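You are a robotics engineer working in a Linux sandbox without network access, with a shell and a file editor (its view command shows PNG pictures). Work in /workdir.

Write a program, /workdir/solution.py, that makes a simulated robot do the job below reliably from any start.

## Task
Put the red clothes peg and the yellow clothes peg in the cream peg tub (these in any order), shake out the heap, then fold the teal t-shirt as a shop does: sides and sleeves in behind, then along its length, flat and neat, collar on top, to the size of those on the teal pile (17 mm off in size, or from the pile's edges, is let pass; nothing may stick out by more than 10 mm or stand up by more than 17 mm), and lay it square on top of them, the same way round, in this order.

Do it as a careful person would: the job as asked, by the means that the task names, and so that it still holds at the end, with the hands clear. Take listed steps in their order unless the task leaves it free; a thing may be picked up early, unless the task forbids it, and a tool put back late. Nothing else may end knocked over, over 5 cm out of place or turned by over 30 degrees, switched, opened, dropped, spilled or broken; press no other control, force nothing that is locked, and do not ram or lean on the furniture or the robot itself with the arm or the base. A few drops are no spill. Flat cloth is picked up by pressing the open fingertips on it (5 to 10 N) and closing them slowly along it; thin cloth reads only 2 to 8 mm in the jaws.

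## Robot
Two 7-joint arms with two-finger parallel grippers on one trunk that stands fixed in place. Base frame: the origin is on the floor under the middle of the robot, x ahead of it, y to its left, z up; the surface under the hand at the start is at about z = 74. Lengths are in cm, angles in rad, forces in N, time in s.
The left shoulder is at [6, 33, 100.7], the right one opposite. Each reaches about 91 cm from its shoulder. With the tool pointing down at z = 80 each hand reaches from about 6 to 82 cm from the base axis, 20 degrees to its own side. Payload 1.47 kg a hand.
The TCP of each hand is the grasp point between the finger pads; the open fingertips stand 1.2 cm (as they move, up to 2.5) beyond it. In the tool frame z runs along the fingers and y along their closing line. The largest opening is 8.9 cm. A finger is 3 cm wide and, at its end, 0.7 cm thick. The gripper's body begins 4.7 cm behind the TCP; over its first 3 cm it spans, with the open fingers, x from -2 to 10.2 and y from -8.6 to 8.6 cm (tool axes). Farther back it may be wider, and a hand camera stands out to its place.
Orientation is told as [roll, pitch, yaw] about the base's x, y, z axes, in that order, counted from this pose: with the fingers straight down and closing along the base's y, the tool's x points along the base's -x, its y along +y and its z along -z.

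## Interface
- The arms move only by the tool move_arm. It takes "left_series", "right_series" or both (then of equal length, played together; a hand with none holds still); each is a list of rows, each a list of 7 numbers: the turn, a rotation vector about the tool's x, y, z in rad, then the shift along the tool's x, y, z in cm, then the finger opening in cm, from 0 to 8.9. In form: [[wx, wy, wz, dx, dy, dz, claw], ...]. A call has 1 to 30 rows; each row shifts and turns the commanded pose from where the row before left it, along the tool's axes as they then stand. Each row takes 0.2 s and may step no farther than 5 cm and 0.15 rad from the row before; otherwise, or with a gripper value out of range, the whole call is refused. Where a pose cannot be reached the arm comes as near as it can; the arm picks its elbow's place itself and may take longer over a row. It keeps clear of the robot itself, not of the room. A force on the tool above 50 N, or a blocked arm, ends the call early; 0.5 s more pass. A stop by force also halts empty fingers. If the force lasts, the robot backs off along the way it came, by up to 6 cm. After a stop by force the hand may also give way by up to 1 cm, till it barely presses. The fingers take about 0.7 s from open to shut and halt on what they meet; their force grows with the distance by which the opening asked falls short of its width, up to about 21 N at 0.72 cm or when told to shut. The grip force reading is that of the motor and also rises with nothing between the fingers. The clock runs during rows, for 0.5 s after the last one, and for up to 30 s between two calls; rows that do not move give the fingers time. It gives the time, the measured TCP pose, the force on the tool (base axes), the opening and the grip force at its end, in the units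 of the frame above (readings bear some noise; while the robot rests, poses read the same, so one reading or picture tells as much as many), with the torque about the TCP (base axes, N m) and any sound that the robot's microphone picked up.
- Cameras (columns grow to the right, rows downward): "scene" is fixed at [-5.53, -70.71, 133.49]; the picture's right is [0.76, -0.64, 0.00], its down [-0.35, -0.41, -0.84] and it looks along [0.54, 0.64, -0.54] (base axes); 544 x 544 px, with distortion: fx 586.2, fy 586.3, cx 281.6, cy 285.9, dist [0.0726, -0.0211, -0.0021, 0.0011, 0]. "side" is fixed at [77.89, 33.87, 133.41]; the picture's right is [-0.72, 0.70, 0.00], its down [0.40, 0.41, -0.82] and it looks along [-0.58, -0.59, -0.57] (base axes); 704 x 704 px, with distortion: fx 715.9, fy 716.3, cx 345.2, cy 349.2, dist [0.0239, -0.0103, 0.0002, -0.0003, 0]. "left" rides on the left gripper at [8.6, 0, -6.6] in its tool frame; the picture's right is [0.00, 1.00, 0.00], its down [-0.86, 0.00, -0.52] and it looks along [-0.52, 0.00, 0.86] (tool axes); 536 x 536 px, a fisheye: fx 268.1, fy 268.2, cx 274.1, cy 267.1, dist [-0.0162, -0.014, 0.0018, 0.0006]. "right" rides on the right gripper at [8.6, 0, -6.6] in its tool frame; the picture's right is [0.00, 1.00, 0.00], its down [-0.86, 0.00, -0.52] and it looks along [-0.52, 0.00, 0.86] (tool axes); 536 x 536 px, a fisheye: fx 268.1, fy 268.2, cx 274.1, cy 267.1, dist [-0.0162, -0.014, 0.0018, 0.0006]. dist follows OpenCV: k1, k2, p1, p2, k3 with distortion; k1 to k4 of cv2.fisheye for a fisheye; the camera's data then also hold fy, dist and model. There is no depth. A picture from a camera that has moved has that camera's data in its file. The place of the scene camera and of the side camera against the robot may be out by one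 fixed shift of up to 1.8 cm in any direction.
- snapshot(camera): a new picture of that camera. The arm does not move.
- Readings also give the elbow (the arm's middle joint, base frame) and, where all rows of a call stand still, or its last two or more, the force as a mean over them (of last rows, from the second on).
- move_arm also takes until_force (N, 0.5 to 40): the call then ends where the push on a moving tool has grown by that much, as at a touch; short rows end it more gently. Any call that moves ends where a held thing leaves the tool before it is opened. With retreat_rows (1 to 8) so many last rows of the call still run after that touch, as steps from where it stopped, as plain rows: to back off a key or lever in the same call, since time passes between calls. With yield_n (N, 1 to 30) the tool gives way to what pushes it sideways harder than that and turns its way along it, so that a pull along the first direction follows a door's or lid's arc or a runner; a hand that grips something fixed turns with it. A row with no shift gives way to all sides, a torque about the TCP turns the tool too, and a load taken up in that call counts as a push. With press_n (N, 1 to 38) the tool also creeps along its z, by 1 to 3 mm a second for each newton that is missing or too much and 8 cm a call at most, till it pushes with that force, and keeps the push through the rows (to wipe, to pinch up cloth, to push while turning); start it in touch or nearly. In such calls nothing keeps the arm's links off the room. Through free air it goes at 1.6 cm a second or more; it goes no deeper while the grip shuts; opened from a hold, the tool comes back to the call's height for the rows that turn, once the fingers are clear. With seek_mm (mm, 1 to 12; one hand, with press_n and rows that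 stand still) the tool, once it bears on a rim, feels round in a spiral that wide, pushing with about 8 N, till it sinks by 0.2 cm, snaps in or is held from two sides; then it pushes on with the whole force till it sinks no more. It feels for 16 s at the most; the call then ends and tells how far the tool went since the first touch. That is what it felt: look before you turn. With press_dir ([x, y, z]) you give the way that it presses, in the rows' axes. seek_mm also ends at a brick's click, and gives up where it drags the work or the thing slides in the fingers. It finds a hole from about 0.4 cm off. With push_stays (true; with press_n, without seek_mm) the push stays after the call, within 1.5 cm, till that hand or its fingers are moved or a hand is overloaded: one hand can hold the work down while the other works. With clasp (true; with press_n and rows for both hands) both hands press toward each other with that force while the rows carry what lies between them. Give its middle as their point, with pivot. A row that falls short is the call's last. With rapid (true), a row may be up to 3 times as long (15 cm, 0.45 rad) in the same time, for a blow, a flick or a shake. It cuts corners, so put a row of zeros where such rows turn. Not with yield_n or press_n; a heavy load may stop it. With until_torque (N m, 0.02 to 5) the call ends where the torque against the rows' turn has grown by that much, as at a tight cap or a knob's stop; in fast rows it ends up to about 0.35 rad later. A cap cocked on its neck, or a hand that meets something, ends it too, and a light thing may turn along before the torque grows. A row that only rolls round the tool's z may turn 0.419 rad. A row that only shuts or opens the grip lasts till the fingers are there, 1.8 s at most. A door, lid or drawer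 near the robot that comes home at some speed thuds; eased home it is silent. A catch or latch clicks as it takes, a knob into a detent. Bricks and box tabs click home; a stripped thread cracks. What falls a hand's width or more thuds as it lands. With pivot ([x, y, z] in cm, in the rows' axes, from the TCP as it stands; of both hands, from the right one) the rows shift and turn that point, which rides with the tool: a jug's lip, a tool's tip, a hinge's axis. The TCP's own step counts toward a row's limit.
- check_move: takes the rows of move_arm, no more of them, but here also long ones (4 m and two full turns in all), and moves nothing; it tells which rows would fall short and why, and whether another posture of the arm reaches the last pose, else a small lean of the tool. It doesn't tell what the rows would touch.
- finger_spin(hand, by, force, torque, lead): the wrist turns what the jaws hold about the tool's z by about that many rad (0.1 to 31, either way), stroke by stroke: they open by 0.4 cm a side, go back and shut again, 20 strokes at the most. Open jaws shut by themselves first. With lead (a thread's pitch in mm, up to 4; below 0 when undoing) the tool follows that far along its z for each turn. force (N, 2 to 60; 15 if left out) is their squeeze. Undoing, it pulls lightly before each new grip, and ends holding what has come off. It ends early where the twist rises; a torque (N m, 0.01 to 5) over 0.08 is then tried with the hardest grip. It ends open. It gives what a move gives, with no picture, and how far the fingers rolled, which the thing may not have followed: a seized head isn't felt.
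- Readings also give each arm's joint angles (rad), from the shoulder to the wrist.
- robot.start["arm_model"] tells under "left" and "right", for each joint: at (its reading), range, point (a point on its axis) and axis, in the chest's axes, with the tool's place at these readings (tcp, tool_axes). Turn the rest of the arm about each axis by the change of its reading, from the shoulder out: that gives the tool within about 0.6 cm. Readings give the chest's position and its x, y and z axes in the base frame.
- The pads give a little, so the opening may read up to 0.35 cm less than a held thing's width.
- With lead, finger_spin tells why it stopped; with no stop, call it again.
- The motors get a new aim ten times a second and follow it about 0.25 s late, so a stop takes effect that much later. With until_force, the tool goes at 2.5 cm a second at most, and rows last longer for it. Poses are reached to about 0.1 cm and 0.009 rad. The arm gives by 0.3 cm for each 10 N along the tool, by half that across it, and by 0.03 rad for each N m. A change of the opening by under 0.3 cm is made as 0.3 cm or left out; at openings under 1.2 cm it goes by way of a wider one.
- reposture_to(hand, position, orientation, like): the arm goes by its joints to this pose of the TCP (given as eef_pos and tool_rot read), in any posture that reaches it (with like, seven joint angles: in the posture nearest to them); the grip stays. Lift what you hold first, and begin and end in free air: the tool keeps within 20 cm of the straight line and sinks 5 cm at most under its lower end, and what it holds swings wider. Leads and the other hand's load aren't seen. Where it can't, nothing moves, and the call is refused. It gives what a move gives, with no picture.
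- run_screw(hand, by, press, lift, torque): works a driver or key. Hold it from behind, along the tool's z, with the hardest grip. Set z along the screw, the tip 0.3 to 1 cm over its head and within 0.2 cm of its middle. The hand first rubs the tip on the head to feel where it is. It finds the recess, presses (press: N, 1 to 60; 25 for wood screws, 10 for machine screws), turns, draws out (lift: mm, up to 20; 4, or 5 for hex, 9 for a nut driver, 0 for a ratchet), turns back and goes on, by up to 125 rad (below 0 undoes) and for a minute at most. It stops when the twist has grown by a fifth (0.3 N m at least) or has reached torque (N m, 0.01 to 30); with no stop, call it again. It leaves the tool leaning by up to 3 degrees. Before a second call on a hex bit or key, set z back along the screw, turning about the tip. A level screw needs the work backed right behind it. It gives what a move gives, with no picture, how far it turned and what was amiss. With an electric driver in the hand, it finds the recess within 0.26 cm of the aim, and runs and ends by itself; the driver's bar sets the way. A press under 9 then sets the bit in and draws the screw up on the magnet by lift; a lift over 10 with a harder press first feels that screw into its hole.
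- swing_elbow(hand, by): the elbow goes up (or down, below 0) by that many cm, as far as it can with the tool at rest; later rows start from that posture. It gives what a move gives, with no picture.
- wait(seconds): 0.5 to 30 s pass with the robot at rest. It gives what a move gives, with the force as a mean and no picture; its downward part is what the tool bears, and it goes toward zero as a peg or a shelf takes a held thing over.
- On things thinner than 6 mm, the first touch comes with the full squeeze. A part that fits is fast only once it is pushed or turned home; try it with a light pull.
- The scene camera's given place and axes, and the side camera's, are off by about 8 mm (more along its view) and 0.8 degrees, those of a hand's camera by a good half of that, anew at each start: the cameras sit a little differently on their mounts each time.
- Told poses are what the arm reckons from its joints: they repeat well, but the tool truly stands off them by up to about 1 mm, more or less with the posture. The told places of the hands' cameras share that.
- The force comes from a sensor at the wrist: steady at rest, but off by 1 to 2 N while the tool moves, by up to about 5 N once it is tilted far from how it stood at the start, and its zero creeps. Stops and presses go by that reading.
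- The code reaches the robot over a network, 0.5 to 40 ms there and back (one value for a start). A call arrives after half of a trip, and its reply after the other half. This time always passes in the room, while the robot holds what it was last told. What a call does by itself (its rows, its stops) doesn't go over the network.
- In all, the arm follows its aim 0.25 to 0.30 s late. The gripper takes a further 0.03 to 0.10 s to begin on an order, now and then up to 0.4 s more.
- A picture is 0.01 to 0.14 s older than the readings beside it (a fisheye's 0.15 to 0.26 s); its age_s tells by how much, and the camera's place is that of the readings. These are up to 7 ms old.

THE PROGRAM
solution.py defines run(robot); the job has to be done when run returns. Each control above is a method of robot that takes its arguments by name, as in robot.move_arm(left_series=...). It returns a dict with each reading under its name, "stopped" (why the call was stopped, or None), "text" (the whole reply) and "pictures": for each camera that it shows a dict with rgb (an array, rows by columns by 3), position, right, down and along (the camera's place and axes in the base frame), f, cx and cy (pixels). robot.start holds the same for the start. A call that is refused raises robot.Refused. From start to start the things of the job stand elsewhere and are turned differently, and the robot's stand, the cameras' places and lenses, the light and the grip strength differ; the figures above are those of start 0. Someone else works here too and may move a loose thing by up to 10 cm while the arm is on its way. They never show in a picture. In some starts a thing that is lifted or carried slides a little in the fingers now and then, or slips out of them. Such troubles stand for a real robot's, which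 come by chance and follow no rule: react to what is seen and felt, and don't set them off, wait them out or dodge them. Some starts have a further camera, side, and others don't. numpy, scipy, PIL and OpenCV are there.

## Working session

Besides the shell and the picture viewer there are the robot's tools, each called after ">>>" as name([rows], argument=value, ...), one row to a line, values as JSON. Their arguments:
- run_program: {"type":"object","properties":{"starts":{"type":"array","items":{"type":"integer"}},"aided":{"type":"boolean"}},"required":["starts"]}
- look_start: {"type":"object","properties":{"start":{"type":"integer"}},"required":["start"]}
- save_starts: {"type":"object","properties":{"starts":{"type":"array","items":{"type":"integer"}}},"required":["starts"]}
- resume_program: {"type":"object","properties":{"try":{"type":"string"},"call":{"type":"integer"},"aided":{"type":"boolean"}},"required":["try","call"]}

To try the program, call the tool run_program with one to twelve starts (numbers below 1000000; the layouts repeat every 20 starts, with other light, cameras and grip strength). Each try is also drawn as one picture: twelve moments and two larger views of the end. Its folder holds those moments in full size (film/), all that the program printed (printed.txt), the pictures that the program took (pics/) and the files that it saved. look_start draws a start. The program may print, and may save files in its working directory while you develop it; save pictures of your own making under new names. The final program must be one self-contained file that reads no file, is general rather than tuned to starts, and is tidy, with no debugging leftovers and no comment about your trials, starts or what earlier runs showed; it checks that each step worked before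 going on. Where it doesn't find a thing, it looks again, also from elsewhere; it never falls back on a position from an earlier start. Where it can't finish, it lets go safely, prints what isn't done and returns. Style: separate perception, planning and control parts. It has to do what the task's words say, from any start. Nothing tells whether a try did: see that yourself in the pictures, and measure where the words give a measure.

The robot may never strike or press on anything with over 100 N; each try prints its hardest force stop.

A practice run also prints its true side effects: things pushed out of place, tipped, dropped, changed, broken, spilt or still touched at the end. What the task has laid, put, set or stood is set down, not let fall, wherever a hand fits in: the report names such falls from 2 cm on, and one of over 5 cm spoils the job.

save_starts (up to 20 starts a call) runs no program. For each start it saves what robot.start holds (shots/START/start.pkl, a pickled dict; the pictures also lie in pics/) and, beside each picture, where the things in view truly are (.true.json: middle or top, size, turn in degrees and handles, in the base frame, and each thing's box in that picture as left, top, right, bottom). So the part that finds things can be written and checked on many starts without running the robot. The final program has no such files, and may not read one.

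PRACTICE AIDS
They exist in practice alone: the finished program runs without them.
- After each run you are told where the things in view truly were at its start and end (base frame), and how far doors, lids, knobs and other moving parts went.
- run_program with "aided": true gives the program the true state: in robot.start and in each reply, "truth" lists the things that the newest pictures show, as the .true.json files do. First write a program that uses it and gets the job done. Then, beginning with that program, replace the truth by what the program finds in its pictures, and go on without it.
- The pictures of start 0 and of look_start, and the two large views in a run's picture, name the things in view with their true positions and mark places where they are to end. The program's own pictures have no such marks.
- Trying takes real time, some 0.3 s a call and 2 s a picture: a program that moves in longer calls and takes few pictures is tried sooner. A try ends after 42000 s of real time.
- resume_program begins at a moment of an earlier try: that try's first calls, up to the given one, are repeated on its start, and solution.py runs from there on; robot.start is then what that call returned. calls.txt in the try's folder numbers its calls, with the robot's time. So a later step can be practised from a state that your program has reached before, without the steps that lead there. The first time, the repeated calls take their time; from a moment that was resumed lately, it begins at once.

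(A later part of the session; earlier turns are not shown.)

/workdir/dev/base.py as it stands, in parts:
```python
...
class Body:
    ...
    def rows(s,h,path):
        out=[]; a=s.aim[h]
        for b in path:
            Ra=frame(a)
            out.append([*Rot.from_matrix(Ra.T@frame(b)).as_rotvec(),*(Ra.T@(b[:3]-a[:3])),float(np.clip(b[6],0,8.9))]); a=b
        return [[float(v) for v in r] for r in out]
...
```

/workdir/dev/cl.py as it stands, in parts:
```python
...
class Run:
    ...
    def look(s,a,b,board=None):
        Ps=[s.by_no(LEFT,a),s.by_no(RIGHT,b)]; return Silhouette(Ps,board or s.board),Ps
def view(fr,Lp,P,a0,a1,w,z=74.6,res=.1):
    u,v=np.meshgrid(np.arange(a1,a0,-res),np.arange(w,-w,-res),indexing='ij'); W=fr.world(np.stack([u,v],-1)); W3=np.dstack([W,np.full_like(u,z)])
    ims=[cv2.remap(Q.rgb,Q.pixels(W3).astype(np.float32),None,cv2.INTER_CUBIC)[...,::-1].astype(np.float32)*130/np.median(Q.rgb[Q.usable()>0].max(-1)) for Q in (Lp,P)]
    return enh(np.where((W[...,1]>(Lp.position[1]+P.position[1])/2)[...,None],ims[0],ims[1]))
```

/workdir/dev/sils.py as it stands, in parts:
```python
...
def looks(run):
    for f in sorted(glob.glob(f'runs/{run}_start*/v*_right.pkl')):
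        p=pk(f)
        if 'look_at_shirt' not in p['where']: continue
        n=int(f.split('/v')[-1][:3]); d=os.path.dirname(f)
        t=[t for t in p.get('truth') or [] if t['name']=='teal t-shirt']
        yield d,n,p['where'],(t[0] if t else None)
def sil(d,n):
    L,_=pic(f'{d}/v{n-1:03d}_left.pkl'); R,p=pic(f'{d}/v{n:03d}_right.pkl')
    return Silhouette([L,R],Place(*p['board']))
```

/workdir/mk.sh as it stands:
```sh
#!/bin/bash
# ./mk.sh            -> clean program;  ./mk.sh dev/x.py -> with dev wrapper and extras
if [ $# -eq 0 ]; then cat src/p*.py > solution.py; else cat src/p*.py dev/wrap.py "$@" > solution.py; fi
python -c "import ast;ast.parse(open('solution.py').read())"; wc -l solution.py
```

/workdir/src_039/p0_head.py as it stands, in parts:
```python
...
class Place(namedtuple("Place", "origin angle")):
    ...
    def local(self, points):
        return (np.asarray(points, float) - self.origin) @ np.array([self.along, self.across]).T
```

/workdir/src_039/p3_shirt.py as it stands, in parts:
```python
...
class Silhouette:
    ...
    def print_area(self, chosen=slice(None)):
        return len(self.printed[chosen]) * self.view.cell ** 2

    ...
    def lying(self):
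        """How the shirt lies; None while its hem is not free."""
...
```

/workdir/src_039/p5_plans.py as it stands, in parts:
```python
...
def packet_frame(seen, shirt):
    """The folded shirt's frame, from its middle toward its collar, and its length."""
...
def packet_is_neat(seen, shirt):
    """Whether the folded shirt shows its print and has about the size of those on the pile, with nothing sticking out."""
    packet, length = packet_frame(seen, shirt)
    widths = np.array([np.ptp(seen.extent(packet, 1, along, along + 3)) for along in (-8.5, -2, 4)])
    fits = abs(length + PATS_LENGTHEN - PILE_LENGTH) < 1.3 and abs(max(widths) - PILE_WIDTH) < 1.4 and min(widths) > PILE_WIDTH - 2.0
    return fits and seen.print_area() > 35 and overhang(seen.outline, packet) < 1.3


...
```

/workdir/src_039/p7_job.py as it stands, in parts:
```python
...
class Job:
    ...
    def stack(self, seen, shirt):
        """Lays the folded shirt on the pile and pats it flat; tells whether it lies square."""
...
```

```bash
cd /workdir && cat src/p7_job.py; cat dev/cl.py; cat dev/lk.py
```

```text
# ---------------------------------------------------------------------------
# The job
# ---------------------------------------------------------------------------

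PEG_SLOTS = {"red": 1.6, "yellow": -1.6}
PEG_TRIES, SPREAD_TRIES, LENIENT_TRIES, LAY_TRIES, FOLD_TRIES = 5, 30, 6, 3, 5
SURVEY_MIDDLE = {LEFT: np.array([45.0, 0.0, 0.0]), RIGHT: np.array([44.0, -48.0, 0.0])}
SURVEY_VIEWS = (((0, -5, 108), 0.5 * PI, 0), ((8, 0, 116), PI, 0), ((2, 5, 108), PI, 0.5), ((0, 7, 111), 1.45 * PI, 0))
PARKED_LEFT = Pose.of((42, 18), 109.5, PI, opening=WIDE)
SIDE_STROKE = 2
PAT_PLACES = (-8.6, -3.6, 1.4, 6.0)
NUDGE_ROUNDS = 2
MOST_OVERHANG, MOST_TO_NUDGE = 1.1, 1.7


class Job:
    """The steps of the job. Each looks at its result, and raises Mishap or Unfinished if that is not right."""

    def __init__(self, robot):
        self.arms = Arms(robot)
        self.cameras = Cameras(robot, self.arms)
        self.board = self.board_home = self.workspace = None
        self.on_pile = False

    # Looking

    def survey(self, first_shots):
        """Calibrates both hand cameras from several sides and finds the board."""
        shots = {hand: [first_shots[hand]] for hand in HANDS}
        for offset, yaw, lean in SURVEY_VIEWS:
            self.arms.glide({hand: Pose.of_camera(SURVEY_MIDDLE[hand] + offset, yaw, lean * AHEAD) for hand in HANDS})
            for hand in HANDS:
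                shots[hand].append(self.cameras.picture(hand).data)
        for hand in HANDS:
            self.cameras.calibrate(hand, shots[hand])
        self.look_at_board()
        self.board_home = self.board

    def rise_to(self, goals):
        self.arms.glide({hand: [self.arms.aim[hand].but(z=max(self.arms.aim[hand].z, 88)), goal] for hand, goal in goals.items()})

    def views_of_board(self):
        """Pictures of the board and what is on it: from above, then from other places."""
        middle = np.array([*(self.board.origin if self.board else SURVEY_MIDDLE[RIGHT][:2]), 0])
        for offset, yaw in (((6, 0, 112), PI), ((8, 10, 120), PI), ((0, -6, 114), 0.6 * PI)):
            self.rise_to({LEFT: PARKED_LEFT, RIGHT: Pose.of_camera(middle + offset, yaw)})
            yield self.cameras.picture(RIGHT)

    def search(self, name, find):
        for picture in self.views_of_board():
            found = find(picture)
            if found is not None:
                return found, picture
        raise Unfinished(f"the {name} was not found")

    def look_at_board(self):
        self.board, picture = self.search("board", find_board)
        return picture

    def look_at_pile(self, top=PILE_TOP):
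        def find(picture):
            return find_pile(picture, self.board, top)

        return find(self.look_at_board()) or self.search("pile", find)[0]

    def trace_pile(self, pile, top):
        pictures = []
        for pose in corner_views(pile):
            self.rise_to({RIGHT: pose})
            pictures.append(self.cameras.picture(RIGHT))
        return pile_outline(pictures, pile, top)

    def look_at_shirt(self):
        y = self.workspace.lane.world([45, 0])[1] if self.workspace else 0.0
        for x, z in ((45, 109.5), (40, 120)):
            self.rise_to({hand: Pose.of((x, y + SIDE[hand] * 13), z, PI, opening=WIDE) for hand in HANDS})
            for hand in HANDS:
                self.arms.settle_elbow(hand)
            pictures = [self.cameras.picture(hand) for hand in HANDS]
            self.workspace = Workspace(self.board, find_basin(pictures[0]))
            with suppress(Mishap):
                return Silhouette(pictures, self.board)
        raise Unfinished("the shirt was not found")

    # The pegs

    def put_pegs_away(self):
        """Puts in the tub each peg that is not seen there."""
        for colour in PEG_SLOTS:
            self.put_peg_away(colour)

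    def put_peg_away(self, colour):
        def find(picture):
            return find_peg(picture, colour, self.board.origin)

        for tries_left in range(PEG_TRIES, -1, -1):
            tub, picture = self.search("peg tub", find_tub)
            if peg_in_tub(picture, tub, colour):
                return
            if not tries_left:
                raise Unfinished(f"the {colour} peg is not in the tub")
            peg = find(picture) or self.search(f"{colour} peg", find)[0]
            try:
                self.pick_peg(peg, colour)
                self.set_peg_down(PEG_SLOTS[colour])
            except Mishap:
                self.release_peg()

    def pick_peg(self, peg, colour):
        def over(place):
            return Pose.of(place.origin, 85.5, PI + wrapped(place.angle, PI), opening=3.6)

        floor = BOARD_TOP if (np.abs(self.board.local(peg.origin)) < BOARD_HALF).all() else TABLE
        self.arms.reach({RIGHT: over(peg)})
        close_up = find_peg(self.cameras.picture(RIGHT), colour, peg.origin, floor)
        if close_up is None or distance(close_up.origin, peg.origin) > 3:
            raise Mishap("the peg has been moved")
        self.arms.reach({RIGHT: [over(close_up).but(z=82), over(close_up).but(z=floor + 2.6)]}, STEADY)
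        self.arms.lower_to_touch(RIGHT, floor + 0.23, 6)
        self.arms.set_opening([RIGHT], 0)
        self.arms.carry({RIGHT: self.arms.aim[RIGHT].but(z=82.5)})

    def set_peg_down(self, slot):
        tub = find_tub(self.cameras.picture(RIGHT))
        for place in ((-6, 0), (-10, -5)):
            if tub is None:
                self.arms.carry({RIGHT: Pose.of(self.board.world((0, 10)) + place, 88, PI)})
                tub = find_tub(self.cameras.picture(RIGHT))
        if tub is None:
            raise Mishap("the peg tub is not in view")
        tub = Place(tub.origin, wrapped(tub.angle, PI / 2))
        above = Pose.of(tub.world([0, slot]), BOARD_TOP + TUB_HEIGHT + 1.6, PI + tub.angle)
        self.arms.carry({RIGHT: above})
        self.arms.carry({RIGHT: above.but(z=BOARD_TOP + 2.2)}, GENTLE)
        self.arms.lower_to_touch(RIGHT, BOARD_TOP + 0.2, 3)
        self.arms.set_opening([RIGHT], 2.4)
        self.arms.glide({RIGHT: self.arms.aim[RIGHT].but(z=86)}, STEADY)

    def release_peg(self):
        """After a mishap with a peg: sets it down if it is still held, and lets go."""
        if self.arms.holding():
            self.arms.lower_to_touch(RIGHT, TABLE + 0.2, 3)
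            self.arms.let_go([RIGHT])

    # Spreading the shirt out

    def spread_out(self):
        """Shakes the shirt and lays it out until it lies flat on its face, hem far; gives its outline and frame.

        Swinging it round shifts its front against its back, so after that it is shaken again, by the sleeves.
        """
        shakes, lays, swung = 0, 0, False
        for tries_left in range(SPREAD_TRIES, 0, -1):
            seen = self.look_at_shirt()
            lying, workspace = seen.lying(), self.workspace
            in_lane = lies_in_lane(seen, lying, workspace.lane)
            if in_lane and can_be_folded(lying, workspace):
                if tries_left <= LENIENT_TRIES or (not swung and lies_smooth(seen, lying)):
                    return seen, lying.place
            hem = lying and hem_pinches(lying.hem, lying.face_up)
            try:
                if in_lane and workspace.can_take(sleeve_pinches(seen, lying.place)):
                    shakes, lays, swung = 0, 0, False
                    self.shake_out(sleeve_pinches(seen, lying.place))
                elif hem and lays < LAY_TRIES and workspace.can_take(hem):
                    shakes, lays, swung = 0, lays + 1, abs(line_turn(hem)) > 0.6
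                    self.lay_by_hem(self.turn_round(hem) if hands_would_cross(hem) else hem)
                else:
                    shakes, lays = shakes + 1, 0
                    spread_wide = box_around(seen.outline)[2] > 21
                    self.shake_out(end_pinches(seen, workspace, shakes % 3 == 0 or (shakes % 3 == 2 and spread_wide)))
            except Mishap:
                self.put_down()
        raise Unfinished("the shirt would not lie flat")

    def take_up(self, pinches, lane, along, z, widest=np.inf):
        starts, hold = self.workspace.plan_hold(pinches, lane)
        self.arms.pinch(starts, pinches)
        hold = hold._replace(span=min(distance(self.arms.aim[LEFT].at, self.arms.aim[RIGHT].at), widest))
        self.arms.carry(hold.lift_route(self.arms.aim, along, z))
        return hold

    def lay_down(self, hold, route):
        self.arms.carry(hold.route(*route))
        self.arms.stroke(hold.lane.along, dict.fromkeys(HANDS, 0.8), 3)

    def shake_out(self, pinches):
        """Shakes the shirt while it hangs slack, draws it taut, and lays it down toward the robot."""
        hold = self.take_up(pinches, self.workspace.lane, 42, 113, widest=30)
        hold = hold._replace(span=max(hold.span, 26))
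        jerks = hold.route(*[(45, 124), (45, 124), (41, 113), (41, 113)] * 3)
        self.arms.check_grip(HANDS, self.arms.play(jerks, rapid=True))
        taut, rows = hold._replace(span=46), int((46 - hold.span) / 0.7) + 1
        self.arms.play({hand: straight(self.arms.aim[hand], taut.pose(hand, 41, 113), rows) for hand in HANDS}, until_force=3)
        self.arms.check_grip(HANDS)
        hold = hold._replace(span=distance(self.arms.aim[LEFT].at, self.arms.aim[RIGHT].at) - 1.0)
        self.arms.carry(hold.route((43, 113), (60, 113), (62, 107), (45, 87.5), (28, 75.6)), 21)
        self.arms.let_go()

    def lay_by_hem(self, pinches):
        hold = self.take_up(pinches, self.workspace.lane, 16, 118.6)
        self.lay_down(hold, [(18, 115.6), (30, 108.6), (HEM_AT - 5.5, 76.6), (HEM_AT - 2, 74.9)])

    def turn_round(self, pinches):
        """Takes the hem with the hands changed over and puts it down crosswise; gives the pinches that can now be made."""
        lane = self.workspace.lane
        crosswise = Place(lane.world([47, 0]), lane.angle + PI / 2)
        hold = self.take_up(changed_over(pinches), crosswise, -4, 114)
        self.lay_down(hold, [(-9.5, 107), (-9.5, 95), (5, 76.6), (8, 74.9)])
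        hem = self.look_at_shirt().hem()
        if hem is None or distance(hem.mean(0), crosswise.world([10, 0])) > 6:
            raise Mishap("the hem did not come down flat")
        return hem_pinches(hem, face_up=True)

    def put_down(self):
        """After a mishap: lays what the hands still hold on the table and lets go."""
        aim, lane = self.arms.aim, self.workspace.lane
        lifted = [hand for hand in self.arms.holding() if aim[hand].z > 95 or self.on_pile]
        span = distance(aim[LEFT].at, aim[RIGHT].at)
        if len(lifted) == 2 and span > 18:
            hold = Hold(lane, min(span, 30), {hand: aim[hand].yaw for hand in HANDS})
            self.arms.glide(hold.route((55, 105), (30, 77)), STEADY)
        elif lifted:
            hand, other = HANDS if lifted == [LEFT] else HANDS[::-1]
            self.arms.let_go([other])
            self.rise_to({other: Pose.of((35, SIDE[other] * 50), 112, PI, opening=WIDE)})
            self.arms.glide({hand: [aim[hand].but(z=116), Pose.of(lane.world([62, -SIDE[hand] * 4]), 120, PI)]}, STEADY)
            self.arms.glide({hand: Pose.of(lane.world([28, SIDE[hand] * 10]), 76, PI)}, STEADY)
            self.on_pile = False
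        self.arms.let_go()

    # Folding and stacking

    def fold_over(self, folds, rows, stroke):
        pinches = {hand: fold.pinch for hand, fold in folds.items()}
        self.arms.pinch(self.workspace.pinch_poses(pinches), pinches)
        paths = {hand: fold_path(hand, self.arms.aim[hand], fold, rows) for hand, fold in folds.items()}
        if not self.arms.play(paths, rapid=True):
            self.arms.glide({hand: path[-1].but(lean=UPRIGHT) for hand, path in paths.items()}, GENTLE)
        self.arms.stroke(pinches[LEFT].sweep, {hand: fold.height for hand, fold in folds.items()}, stroke)
        return self.look_at_shirt()

    def fold(self, seen, shirt):
        for side in (-1, 1):
            seen = self.fold_over(side_fold(seen, shirt, side), 10, SIDE_STROKE)
            if any(abs(max(side * seen.extent(shirt, 1, *band)) - CREASE) > 2.0 for band in ((4, 16), (24, 36))):
                raise Mishap("a side did not fold in straight")
        seen = self.fold_over(length_fold(seen, shirt), 14, 5)
        if not packet_is_neat(seen, shirt):
            raise Mishap("the shirt did not fold in half neatly")
        return seen

    def stack(self, seen, shirt):
        """Lays the folded shirt on the pile and pats it flat; tells whether it lies square."""
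        pile = self.look_at_pile()
        self.push_board(board_shift(self.board, pile.place, seen))
        pile = self.look_at_pile()
        top = top_shirt(pile, self.trace_pile(pile.place, PILE_TOP))
        self.carry_packet(self.look_at_shirt(), shirt, top)
        self.pat_flat(top)
        return self.straighten_sides(top) < MOST_OVERHANG

    def carry_packet(self, seen, shirt, pile):
        packet, length = packet_frame(seen, shirt)
        pinches = packet_pinches(seen, packet, length / 2 - GRIP_FROM_COLLAR)
        self.arms.pinch(self.workspace.pinch_poses(pinches), pinches)
        left, right = (self.arms.aim[hand].at for hand in HANDS)
        span, grip = distance(left, right), Place((left + right) / 2, packet.angle)
        release = Place(pile.world(packet.local(grip.origin)), pile.angle)
        self.arms.carry(packet_route(grip, span, LIFTING), 13)
        self.arms.carry(packet_route(release, span, STACKING[:1]), 13)
        self.on_pile = True
        self.arms.carry(packet_route(release, span, STACKING[1:]), GENTLE)
        self.arms.play({hand: leaving_path(self.arms.aim[hand], SIDE[hand] * pile.across) for hand in HANDS})

    def pat_flat(self, pile):
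        paths = [pat_path(pile, along) for along in PAT_PLACES]
        self.rise_to({LEFT: PARKED_LEFT, RIGHT: paths[0][0]})
        for path in paths:
            if not self.arms.play({RIGHT: path}):
                self.arms.let_go([RIGHT])

    def straighten_sides(self, pile):
        """Pushes in what bulges over the pile's sides; gives how far the shirt then overhangs."""
        outline = self.trace_pile(pile, STACK_TOP)
        for _ in range(NUDGE_ROUNDS):
            paths = [path for path in (nudge_path(outline, pile, side) for side in (-1, 1)) if path]
            if not paths or overhang(outline, pile) > MOST_TO_NUDGE:
                break
            for path in paths:
                self.rise_to({RIGHT: path[0].moved(up=3)})
                if not self.arms.play({RIGHT: path}):
                    self.arms.let_go([RIGHT])
            outline = self.trace_pile(pile, STACK_TOP)
        return overhang(outline, pile)

    def take_off_pile(self):
        """Takes the shirt back to the table by its crease."""
        pile = self.look_at_pile(STACK_TOP)
        place = pile.place
        pinch = Pinch(place.world([3.2 - pile.length / 2, 0]), place.along, -place.across, Bite(5.0), PILE_TOP + 0.6)
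        self.arms.pinch({RIGHT: pinch_pose(RIGHT, pinch, pinch.camera)}, {RIGHT: pinch})
        self.arms.carry({RIGHT: [self.arms.aim[RIGHT].moved(place.along * along, up) for along, up in ((3, 8), (10, 22), (10, 38))]})
        self.put_down()

    def push_board(self, shift):
        if abs(shift @ self.board.across) > 1.0:
            down, along, up = push_route(self.board, shift)
            self.arms.glide({RIGHT: down})
            self.arms.glide({RIGHT: along}, 7)
            self.arms.glide({RIGHT: up})

    def put_board_back(self):
        for _ in range(3):
            along, across = self.board.local(self.board_home.origin)
            if abs(across) < 1.5 and abs(along) < 4.0:
                return
            self.push_board(self.board_home.origin - self.board.origin)
            self.look_at_board()
        raise Unfinished("the board is not back in its place")

    def fold_and_stack(self):
        for _ in range(FOLD_TRIES):
            try:
                if self.on_pile:
                    self.take_off_pile()
                seen, shirt = self.spread_out()
                if self.stack(self.fold(seen, shirt), shirt):
                    return
            except Mishap:
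                self.put_down()
            finally:
                self.put_board_back()
        raise Unfinished("the shirt does not lie square on the pile" if self.on_pile else "the shirt is not folded and on the pile")


def run(robot):
    job = Job(robot)
    try:
        job.survey(robot.start["pictures"])
        job.put_pegs_away()
        job.fold_and_stack()
        job.put_pegs_away()
    except (Unfinished, Mishap, robot.Refused) as trouble:
        job.arms.let_go()
        print("Not done:", trouble)
"""loader for clean runs"""
exec(open('/workdir/dev/tvs.py').read().split("if __name__")[0])
import json,functools
def data(f):
    d=json.load(open(f[:-4]+'.json')); d['rgb']=cv2.imread(f)[...,::-1].copy(); return d
class Run:
    def __init__(s,run,n):
        s.d=f'/workdir/runs/{run}_start{n}'; s.n=n; s.fs={h:sorted(glob.glob(f'{s.d}/pics/*_{h}.png')) for h in HANDS}
        c=s.d+'/mounts.pk'
        if not os.path.exists(c): pickle.dump({h:calibrate_mount([data(f) for f in s.fs[h][:5]]) for h in HANDS},open(c,'wb'))
        s.m=pk(c); s.no=lambda f:int(os.path.basename(f).split('_')[0])
        s.board=find_board(s.pic(RIGHT,5))
    def pic(s,h,k,gap=8.9): return Picture(data(s.fs[h][k]),s.m[h],gap)
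    def by_no(s,h,n,gap=8.9): return s.pic(h,[s.no(f) for f in s.fs[h]].index(n),gap)
    def looks(s):
        rs=[s.no(f) for f in s.fs[RIGHT]]
        return [(s.no(f),s.no(f)+1) for f in s.fs[LEFT][5:] if s.no(f)+1 in rs]
    def look(s,a,b,board=None):
        Ps=[s.by_no(LEFT,a),s.by_no(RIGHT,b)]; return Silhouette(Ps,board or s.board),Ps
def view(fr,Lp,P,a0,a1,w,z=74.6,res=.1):
    u,v=np.meshgrid(np.arange(a1,a0,-res),np.arange(w,-w,-res),indexing='ij'); W=fr.world(np.stack([u,v],-1)); W3=np.dstack([W,np.full_like(u,z)])
    ims=[cv2.remap(Q.rgb,Q.pixels(W3).astype(np.float32),None,cv2.INTER_CUBIC)[...,::-1].astype(np.float32)*130/np.median(Q.rgb[Q.usable()>0].max(-1)) for Q in (Lp,P)]
    return enh(np.where((W[...,1]>(Lp.position[1]+P.position[1])/2)[...,None],ims[0],ims[1]))
exec(open('dev/cl.py').read())
run,n=sys.argv[1],int(sys.argv[2]); lo,hi=(int(sys.argv[3]),int(sys.argv[4])) if len(sys.argv)>3 else (0,99)
R=Run(run,n); ims=[]
for k,(a,b) in enumerate(R.looks()):
    if not lo<=k<hi: continue
    try: S,(Lp,P)=R.look(a,b)
    except Mishap as e: print(k,a,e); continue
    W=Workspace(R.board,find_basin(Lp)); ly=S.lying()
    s=''
    if ly is not None:
        lane=W.lane
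        s=f'flat {ly.flat} up {ly.face_up} hem {distance(*ly.hem):.1f} off {lane.local(ly.place.origin).round(1)} ang {wrapped(ly.place.angle-lane.angle-PI):.2f} basin {min(map(W.from_basin,ly.hem)):.1f} lane {lies_in_lane(S,ly,lane)} foldable {can_be_folded(ly,W)} swing {line_turn(hem_pinches(ly.hem,ly.face_up)):.2f}'
        if ly.flat:
            try: s+=f' smooth {S.shoulders_smooth(ly.place)}'
            except Mishap: pass
    print(k,a,s)
    im=view(Place(np.zeros(2),0),Lp,P,15,80,36,res=.16); im=np.ascontiguousarray(im)
    cv2.putText(im,f'{k}:{a}',(5,20),0,.7,(0,0,255),2); ims.append(im)
mont(ims,size=270 if len(ims)>20 else 380,cols=7 if len(ims)>20 else 5)
```

```bash
cd /workdir && cat dev/pk8.py; ls runs | grep -E "^03[689]" | tr '\n' ' '; ls keep | tr '\n' ' '; ls runs/039_start225 runs/039_start225/pics | head -60; cat src/p2_things.py | sed -n 70,140p
```

```text
"""pk8.py run: every fold attempt: flat, after each fold; measures of the packet"""
exec(open('/workdir/dev/sils.py').read())
run=sys.argv[1]; only=sys.argv[2:]; ims=[]
rows={}
for d,n,w,t in looks(run): rows.setdefault(d,[]).append((n,w,t))
for d,L in rows.items():
    for k,(n,w,t) in enumerate(L):
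        if 'fold_over' in w and 'fold_over' not in L[k-1][1]:
            S=sil(d,L[k-1][0]); sh=S.lying().place; ks=[j for j in range(k,min(k+3,len(L))) if 'fold_over' in L[j][1]]
            s=f'{d[-3:]} {n:3d} {lies_smooth(S,S.lying())} hem {distance(*S.lying().hem):.1f} neck {[round(float(S.extent(sh,0,a-.6,a+.6)[1]),1) for a in (-5.3,5.3)]}'
            if len(ks)>=2:
                S2=sil(d,L[ks[1]][0]); s+=f' sides {[round(float(np.ptp(S2.extent(sh,1,*b))),1) for b in ((2,8),(12,20),(24,30),(33,39))]} neck {[round(float(S2.extent(sh,0,a-.6,a+.6)[1]),1) for a in (-5.3,5.3)]}'
            if len(ks)==3:
                S3=sil(d,L[ks[2]][0]); P,l=packet_frame(S3,sh)
                s+=f' | len {l:.1f} neckLR {[round(float(S3.extent(P,0,a-.6,a+.6)[1]),1) for a in (5.3,-5.3)]} w {[round(float(np.ptp(S3.extent(P,1,a,a+3))),1) for a in (-8.5,-2,4)]} over {overhang(S3.outline,P):.1f} print {S3.print_area():.0f} {packet_is_neat(S3,sh)}'
            print(s,flush=True)
            if f'{d[-3:]}:{n}' in only:
                for j in [k-1]+ks+[ks[-1]]*(3-len(ks)): ims.append(tv(d,L[j][0],box=(20,78,-30,26),res=.12,truth=False))
if ims: mont(ims,size=400,cols=4)
036_start161 036_start163 036_start166 036_start168 036_start169 036_start170 036_start172 036_start173 036_start176 036_start178 036_start191 036_start194 038_start200 038_start201 038_start202 038_start203 038_start204 038_start205 038_start207 038_start209 038_start212 038_start215 038_start217 038_start219 039_start220 039_start221 039_start222 039_start223 039_start224 039_start225 039_start227 039_start229 039_start232 039_start235 039_start237 039_start239 036_start161 036_start163 036_start166 036_start168 036_start169 036_start170 036_start172 036_start173 036_start176 036_start178 036_start191 036_start194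 038 039_start220 039_start221 039_start222 039_start223 039_start224 039_start225 039_start227 039_start229 039_start232 039_start235 039_start237 039_start239 sil036_161.pk sil036_163.pk sil036_166.pk sil036_168.pk sil036_169.pk sil036_170.pk sil036_172.pk sil036_173.pk sil036_176.pk sil036_178.pk sil036_191.pk sil036_194.pk runs/039_start225:
calls.txt
film
film.png
mounts.pk
pics
printed.txt
solution.py

runs/039_start225/pics:
000_left.json
000_left.png
000_right.json
000_right.png
000_scene.json
000_scene.png
000_side.json
000_side.png
002_left.json
002_left.png
003_right.json
003_right.png
005_left.json
005_left.png
006_right.json
006_right.png
009_left.json
009_left.png
010_right.json
010_right.png
012_left.json
012_left.png
013_right.json
013_right.png
016_right.json
016_right.png
018_right.json
018_right.png
020_right.json
020_right.png
026_right.json
026_right.png
035_right.json
035_right.png
038_right.json
038_right.png
040_right.json
040_right.png
046_right.json
046_right.png
055_right.json
055_right.png
058_left.json
058_left.png
059_right.json
059_right.png
076_left.json
076_left.png
077_right.json
077_right.png
    return place if support(place) > 0.17 else None


def peg_in_tub(picture, tub, colour):
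    view = TopView(picture, BOARD_TOP + TUB_FLOOR + 0.6 * PEG_HEIGHT, WORK_X, WORK_Y)
    inside = np.abs(tub.local(view.points)).max(-1) < TUB_SIDE / 2 - 0.8
    return view.area(view.coloured(colour, 0.1) & inside) > 1.0


def find_board(picture):
    """The board's frame, first axis along its short side and away from the robot; None if it is not in view."""
    view = TopView(picture, BOARD_TOP, WORK_X, WORK_Y)
    wood = view.grown(view.grown(view.coloured("wood"), -0.3), 0.3)
    bare = (view.rgb.min(-1) > 0.86 * view.rgb.max(-1)) & view.seen
    field = cv2.GaussianBlur(wood.astype(np.float32) - bare, (0, 0), 2)
    rim = Edge([BOARD_CORNERS[k % 4] for k in range(5)], margin=0.5)
    place = rim.search(view, field, np.arange(-PI / 2, PI / 2, 0.04))
    return place if rim.match(view, field, place) > 0.3 else None


def find_pile(picture, board, top=PILE_TOP):
    """The pile on the board, its frame pointing to the collar (the print is nearer the other end); None if not seen."""
    view = TopView(picture, top - 1.2, WORK_X, (-85, 40))
    for patch in cloth_patches(view, 250):
        place, length, width = box_around(view.points[patch])
        if distance(place.origin, board.origin) < 16 and length < 30:
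            on_print = view.points[patch & view.coloured("yellow")]
            if len(on_print) and place.local(on_print.mean(0))[0] > 0:
                place = Place(place.origin, wrapped(place.angle + PI))
            return Pile(place, length, width)
    return None


def pile_outline(pictures, pile, top):
    """The outline that pictures taken from above the pile's corners agree on, and so free of parallax."""
    x, y = pile.origin
    views = [TopView(picture, top - 2.2, (x - 20, x + 20), (y - 18, y + 18), 0.1) for picture in pictures]
    masks = [(cloth_patches(view, 250) or [~view.seen])[0] | ~view.seen for view in views]
    return views[0].outline(np.all(masks, 0) & np.any([view.seen for view in views], 0))


def top_shirt(pile, outline):
    """The frame of the pile's top shirt, fitted to the straight sides of an outline that takes in the lower one too."""
    along, across = pile.place.local(outline).T
    beside = np.abs(along) < 0.3 * pile.length
    (slope_a, left), (slope_b, right) = (np.polyfit(along[side], across[side], 1) for side in (beside & (across > 0), beside & (across < 0)))
    frame = Place(pile.place.world([0, (left + right) / 2]), pile.place.angle + (slope_a + slope_b) / 2)
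    along, across = frame.local(outline).T
    near, far = np.median(along[(along < 0) & (np.abs(across) < 0.3 * pile.width)]), along.max()
    return Place(frame.world(TOP_SHIRT_OFFSET + [(near + far) / 2, 0]), frame.angle)


def overhang(outline, pile):
    """How far at most an outline reaches beyond the edges of a folded shirt with that frame."""
    return float((np.abs(pile.local(outline)) - PILE_HALF).max())


def bulges(outline, pile, side):
    """How far an outline reaches beyond one side of the pile, for each finger's width along it."""
    along, across = pile.local(outline).T
    return {at: (side * across[np.abs(along - at) < 1.5]).max(initial=0) - PILE_WIDTH / 2 for at in np.arange(-9.5, 9, 3)}


def find_basin(picture):
    """Points along the rim of the pink washing tub; none if it is not in view."""
    view = TopView(picture, TABLE + BASIN_HEIGHT, (20, 90), (-10, 60), 0.3)
    patches = view.patches(view.coloured("pink"), 30)
    return view.outline(patches[0]) if patches else np.empty((0, 2))
```

```bash
cd /workdir && cat dev/sils.py; cat > dev/prof9.py <<'EOF'
"""prof9.py: cache the packet silhouettes (after the length fold) of 036/038/039 and list side profiles"""
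exec(open('/workdir/dev/cl.py').read())
import multiprocessing as mp
def one(a):
    run,n=a; R=Run(run,n); out=[]; Ls=R.looks(); sils=[]
    for l,r in Ls:
        try: S,_=R.look(l,r)
        except Mishap: S=None
        sils.append(S)
    for k in range(3,len(Ls)):
        S0,S=sils[k-3],sils[k]
        if S0 is None or S is None: continue
        ly=S0.lying()
        if ly is None or not ly.flat or ly.face_up: continue
        if not 330<len(S.points)*S.view.cell**2<560 or S.print_area()<30: continue
        try: F,ln=packet_frame(S,ly.place)
        except Mishap: continue
        out.append((f'{run}_{n}:{Ls[k][0]}',F.local(S.outline),ln,bool(packet_is_neat(S,ly.place))))
    return out
if __name__=='__main__':
    jobs=[(d.split('/')[1][:3],d.split('start')[1]) for r in sys.argv[1:] for d in sorted(glob.glob(f'runs/{r}_start*'))]
    with mp.Pool(4) as p: res=sum(p.map(one,jobs),[])
    pickle.dump(res,open('keep/packets_'+'_'.join(sys.argv[1:])+'.pk','wb')); print(len(res))
EOF
nproc; ./mk.sh >/dev/null; time python dev/prof9.py 036 039
```

```text
"""sils.py run... : cache silhouettes of all looks"""
exec(open('/workdir/dev/tvs.py').read().split("if __name__")[0])
def looks(run):
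    for f in sorted(glob.glob(f'runs/{run}_start*/v*_right.pkl')):
        p=pk(f)
        if 'look_at_shirt' not in p['where']: continue
        n=int(f.split('/v')[-1][:3]); d=os.path.dirname(f)
        t=[t for t in p.get('truth') or [] if t['name']=='teal t-shirt']
        yield d,n,p['where'],(t[0] if t else None)
def sil(d,n):
    L,_=pic(f'{d}/v{n-1:03d}_left.pkl'); R,p=pic(f'{d}/v{n:03d}_right.pkl')
    return Silhouette([L,R],Place(*p['board']))
2
29
real	0m20.603s
user	0m35.097s
sys	0m4.730s
```

```bash
cd /workdir && cat > dev/prof9b.py <<'EOF'
exec(open('/workdir/dev/sils.py').read())
res=pk('keep/packets_036_039.pk'); rows={}
for d,n,w,t in looks('038'): rows.setdefault(d,[]).append((n,w,t))
for d,L in rows.items():
    for k,(n,w,t) in enumerate(L):
        if 'fold_over' in w and 'fold_over' not in L[k-1][1]:
            ks=[j for j in range(k,min(k+3,len(L))) if 'fold_over' in L[j][1]]
            if len(ks)==3:
                sh=sil(d,L[k-1][0]).lying().place; S=sil(d,L[ks[2]][0]); F,ln=packet_frame(S,sh)
                res.append((f'038_{d[-3:]}:{n}',F.local(S.outline),ln,bool(packet_is_neat(S,sh))))
pickle.dump(res,open('keep/packets_all.pk','wb'))
EOF
python dev/prof9b.py; cat > dev/prof9c.py <<'EOF'
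import pickle,numpy as np,cv2
res=pickle.load(open('keep/packets_all.pk','rb'))
T=[]
for name,o,ln,ok in res:
    im=np.full((290,250,3),255,np.uint8); q=lambda p:np.stack([125-p[...,1]*10,150-p[...,0]*10],-1)
    cv2.rectangle(im,tuple(map(int,q(np.array([11.45,9.45])))),tuple(map(int,q(np.array([-11.45,-9.45])))),(200,200,255),1)
    cv2.polylines(im,[(q(o)*16).astype(np.int32)],True,(0,0,0) if ok else (0,0,255),1,cv2.LINE_AA,4)
    cv2.putText(im,name,(3,16),0,.55,(0,0,0),1); T.append(im)
while len(T)%8: T.append(np.full_like(T[0],255))
cv2.imwrite('pics/t.png',np.vstack([np.hstack(T[i:i+8]) for i in range(0,len(T),8)]))
EOF
python dev/prof9c.py
```

```text
(no output)
```

View /workdir/pics/t.png

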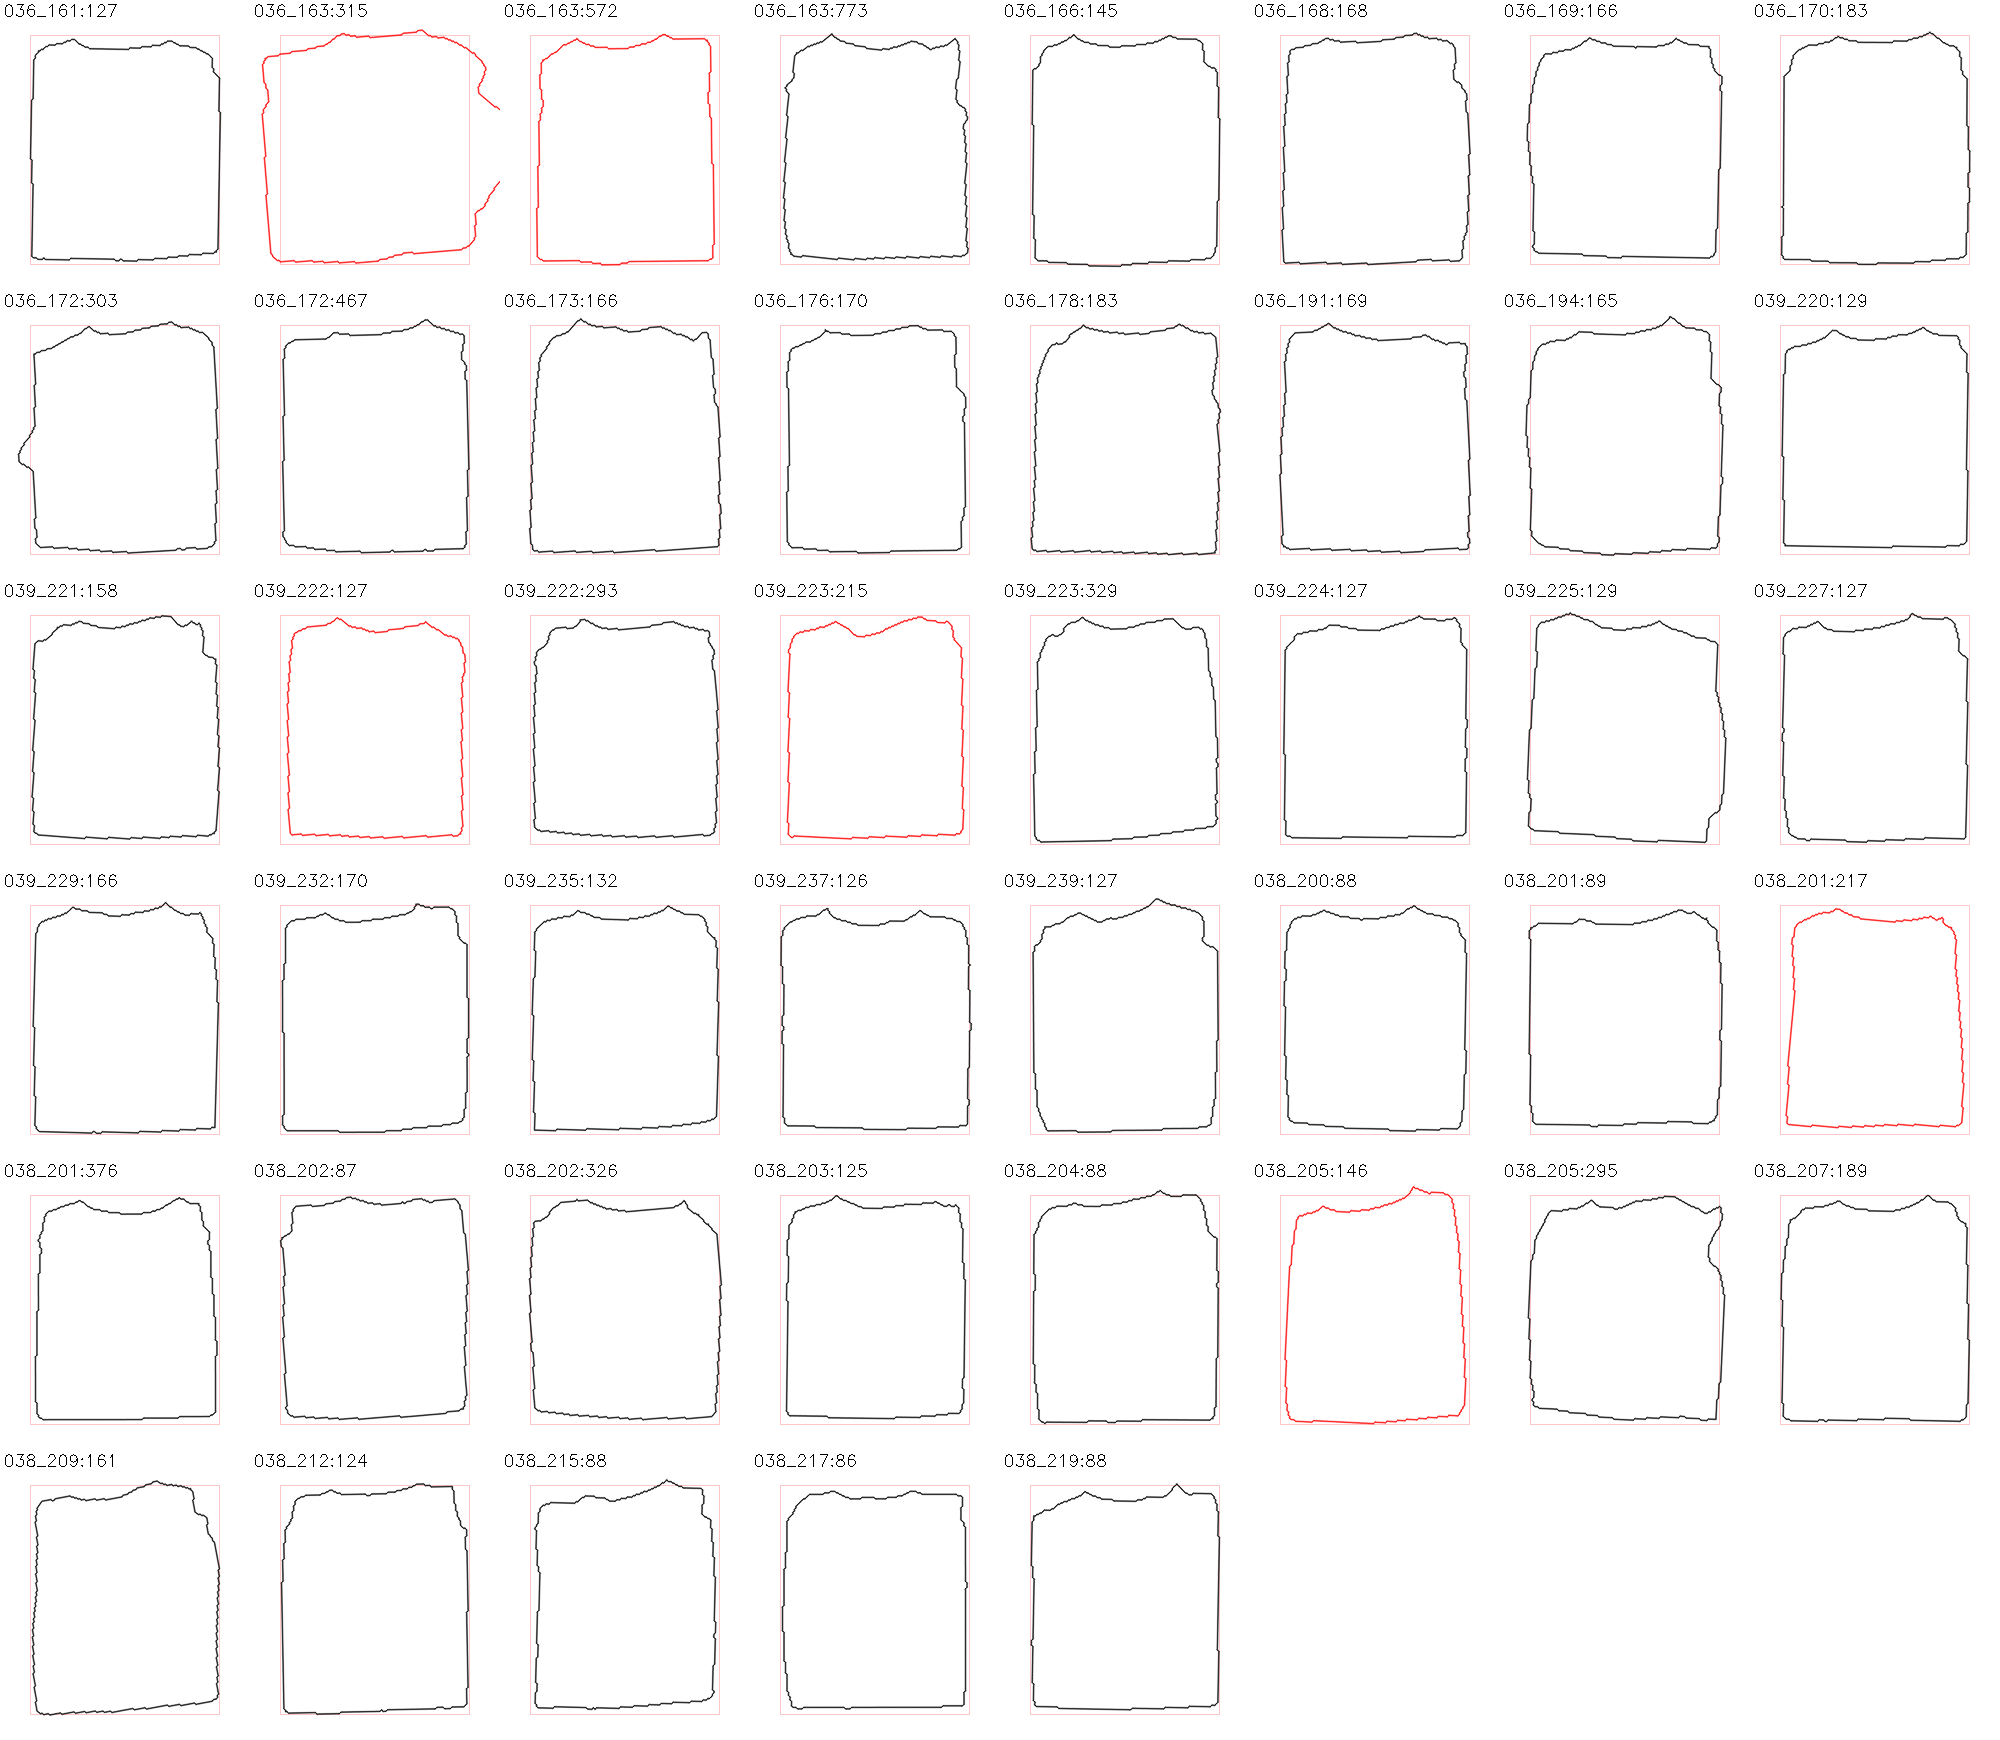

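```bash
cd /workdir && cat > dev/prof9d.py <<'EOF'
import pickle,numpy as np
res=pickle.load(open('keep/packets_all.pk','rb'))
def bump(o,ln,a0,a1):
    al,ac=o.T; out=[]
    at=np.linspace(-ln/2+a0,a1,14)
    for side in (1,-1):
        p=np.array([(side*ac[np.abs(al-a)<.4]).max() for a in at])
        out.append((p-np.linspace(p[0],p[-1],len(p))).max())
    return max(out)
R=[]
for name,o,ln,ok in res:
    R.append((name,ok,[bump(o,ln,*x) for x in ((1.5,4),(1.8,4),(2.0,3),(1.5,5))]))
for name,ok,b in sorted(R,key=lambda r:-r[2][0])[:14]: print(name,ok,np.round(b,2))
EOF
python dev/prof9d.py; for s in 222 223; do python dev/lk.py 039 $s; cp pics/t.png pics/t$s.png; done
```

```text
036_163:315 False [2.51 2.42 1.67 3.52]
036_172:303 True [1.65 1.69 1.57 1.62]
039_225:129 True [1.29 1.29 0.98 1.32]
038_205:295 True [0.51 0.52 0.29 1.19]
036_168:168 True [0.43 0.44 0.34 0.46]
038_217:86 True [0.38 0.38 0.31 0.38]
036_163:773 True [0.37 0.31 0.31 0.76]
036_194:165 True [0.36 0.35 0.36 0.48]
038_201:376 True [0.36 0.36 0.29 0.36]
036_191:169 True [0.32 0.32 0.33 0.29]
039_232:170 True [0.31 0.31 0.23 0.29]
039_239:127 True [0.31 0.31 0.26 0.31]
039_227:127 True [0.31 0.32 0.22 0.31]
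036_176:170 True [0.31 0.31 0.31 0.35]
0 58 
1 76 flat False up False hem 31.1 off [53.7 -0.8] ang -0.06 basin 7.1 lane False foldable False swing -0.16
2 89 flat True up False hem 31.4 off [68.  -0.2] ang 0.00 basin 7.1 lane True foldable True swing -0.12 smooth True
3 102 
4 114 
5 127 
6 132 
7 147 
8 163 flat False up False hem 28.1 off [40.4 14.5] ang 1.64 basin 6.3 lane False foldable False swing 1.54
9 176 flat False up False hem 27.2 off [68.2 -0.1] ang 0.03 basin 9.2 lane False foldable False swing -0.07
10 187 flat False up False hem 27.6 off [67.7  0.9] ang 0.05 basin 8.0 lane False foldable False swing -0.05
11 198 flat False up False hem 26.4 off [69.4 -1. ] ang -0.08 basin 10.6 lane True foldable False swing -0.18
12 206 flat False up False hem 26.6 off [69.5 -0.8] ang -0.07 basin 10.5 lane True foldable False swing -0.17
13 212 flat False up False hem 26.6 off [71.6 -4.9] ang -0.36 basin inf lane False foldable False swing -0.36
14 224 flat False up False hem 28.4 off [41.3 16.2] ang 1.60 basin 5.2 lane False foldable False swing 1.51
15 236 flat False up False hem 29.0 off [67.8  0.1] ang -0.02 basin 8.2 lane True foldable False swing -0.12
16 250 flat False up False hem 30.5 off [60.9  0.8] ang -0.02 basin 6.2 lane False foldable False swing -0.12
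17 261 flat True up False hem 31.2 off [68.9 -0.1] ang -0.01 basin 7.4 lane True foldable True swing -0.10 smooth True
18 272 
19 281 
20 293 
21 308 
0 58 
1 75 flat False up True hem 29.6 off [52.8 -1.3] ang 0.02 basin 5.2 lane False foldable False swing -3.14
2 88 flat False up False hem 29.7 off [47.5 11.5] ang 1.57 basin 9.6 lane False foldable False swing 1.55
3 104 flat True up False hem 29.6 off [68.   0.6] ang 0.03 basin 7.2 lane True foldable True swing 0.01 smooth True
4 119 flat False up False hem 31.1 off [56.9 -3.3] ang -0.04 basin 7.6 lane False foldable False swing -0.06
5 130 flat False up False hem 31.4 off [69.2  0.2] ang -0.00 basin 7.3 lane True foldable False swing -0.02
6 145 flat False up False hem 31.4 off [60.3 -1.2] ang 0.01 basin 6.2 lane False foldable False swing -0.01
7 158 flat True up False hem 30.2 off [69.4  0.7] ang 0.03 basin 7.3 lane True foldable True swing -0.01 smooth True
8 172 flat False up False hem 30.8 off [60.5 -0.6] ang -0.04 basin 6.1 lane False foldable False swing -0.06
9 183 flat True up False hem 31.2 off [68.9 -0.2] ang 0.07 basin 7.3 lane True foldable True swing 0.02 smooth True
10 194 
11 204 
12 215 
13 219 
14 234 flat False up True hem 28.3 off [26.7  0.5] ang 3.10 basin 20.4 lane False foldable False swing -0.06
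15 244 
16 259 flat False up True hem 28.7 off [41.  17.9] ang 1.40 basin 3.9 lane False foldable False swing -1.77
17 272 flat False up False hem 29.0 off [68.6  0.2] ang 0.03 basin 8.1 lane True foldable False swing 0.01
18 285 flat False up False hem 30.2 off [59.2 -2.6] ang -0.01 basin 7.9 lane False foldable False swing -0.03
19 296 flat True up False hem 30.5 off [69.2 -0.6] ang 0.01 basin 8.5 lane True foldable True swing -0.03 smooth True
20 307 
21 317 
22 329 
23 345 
```

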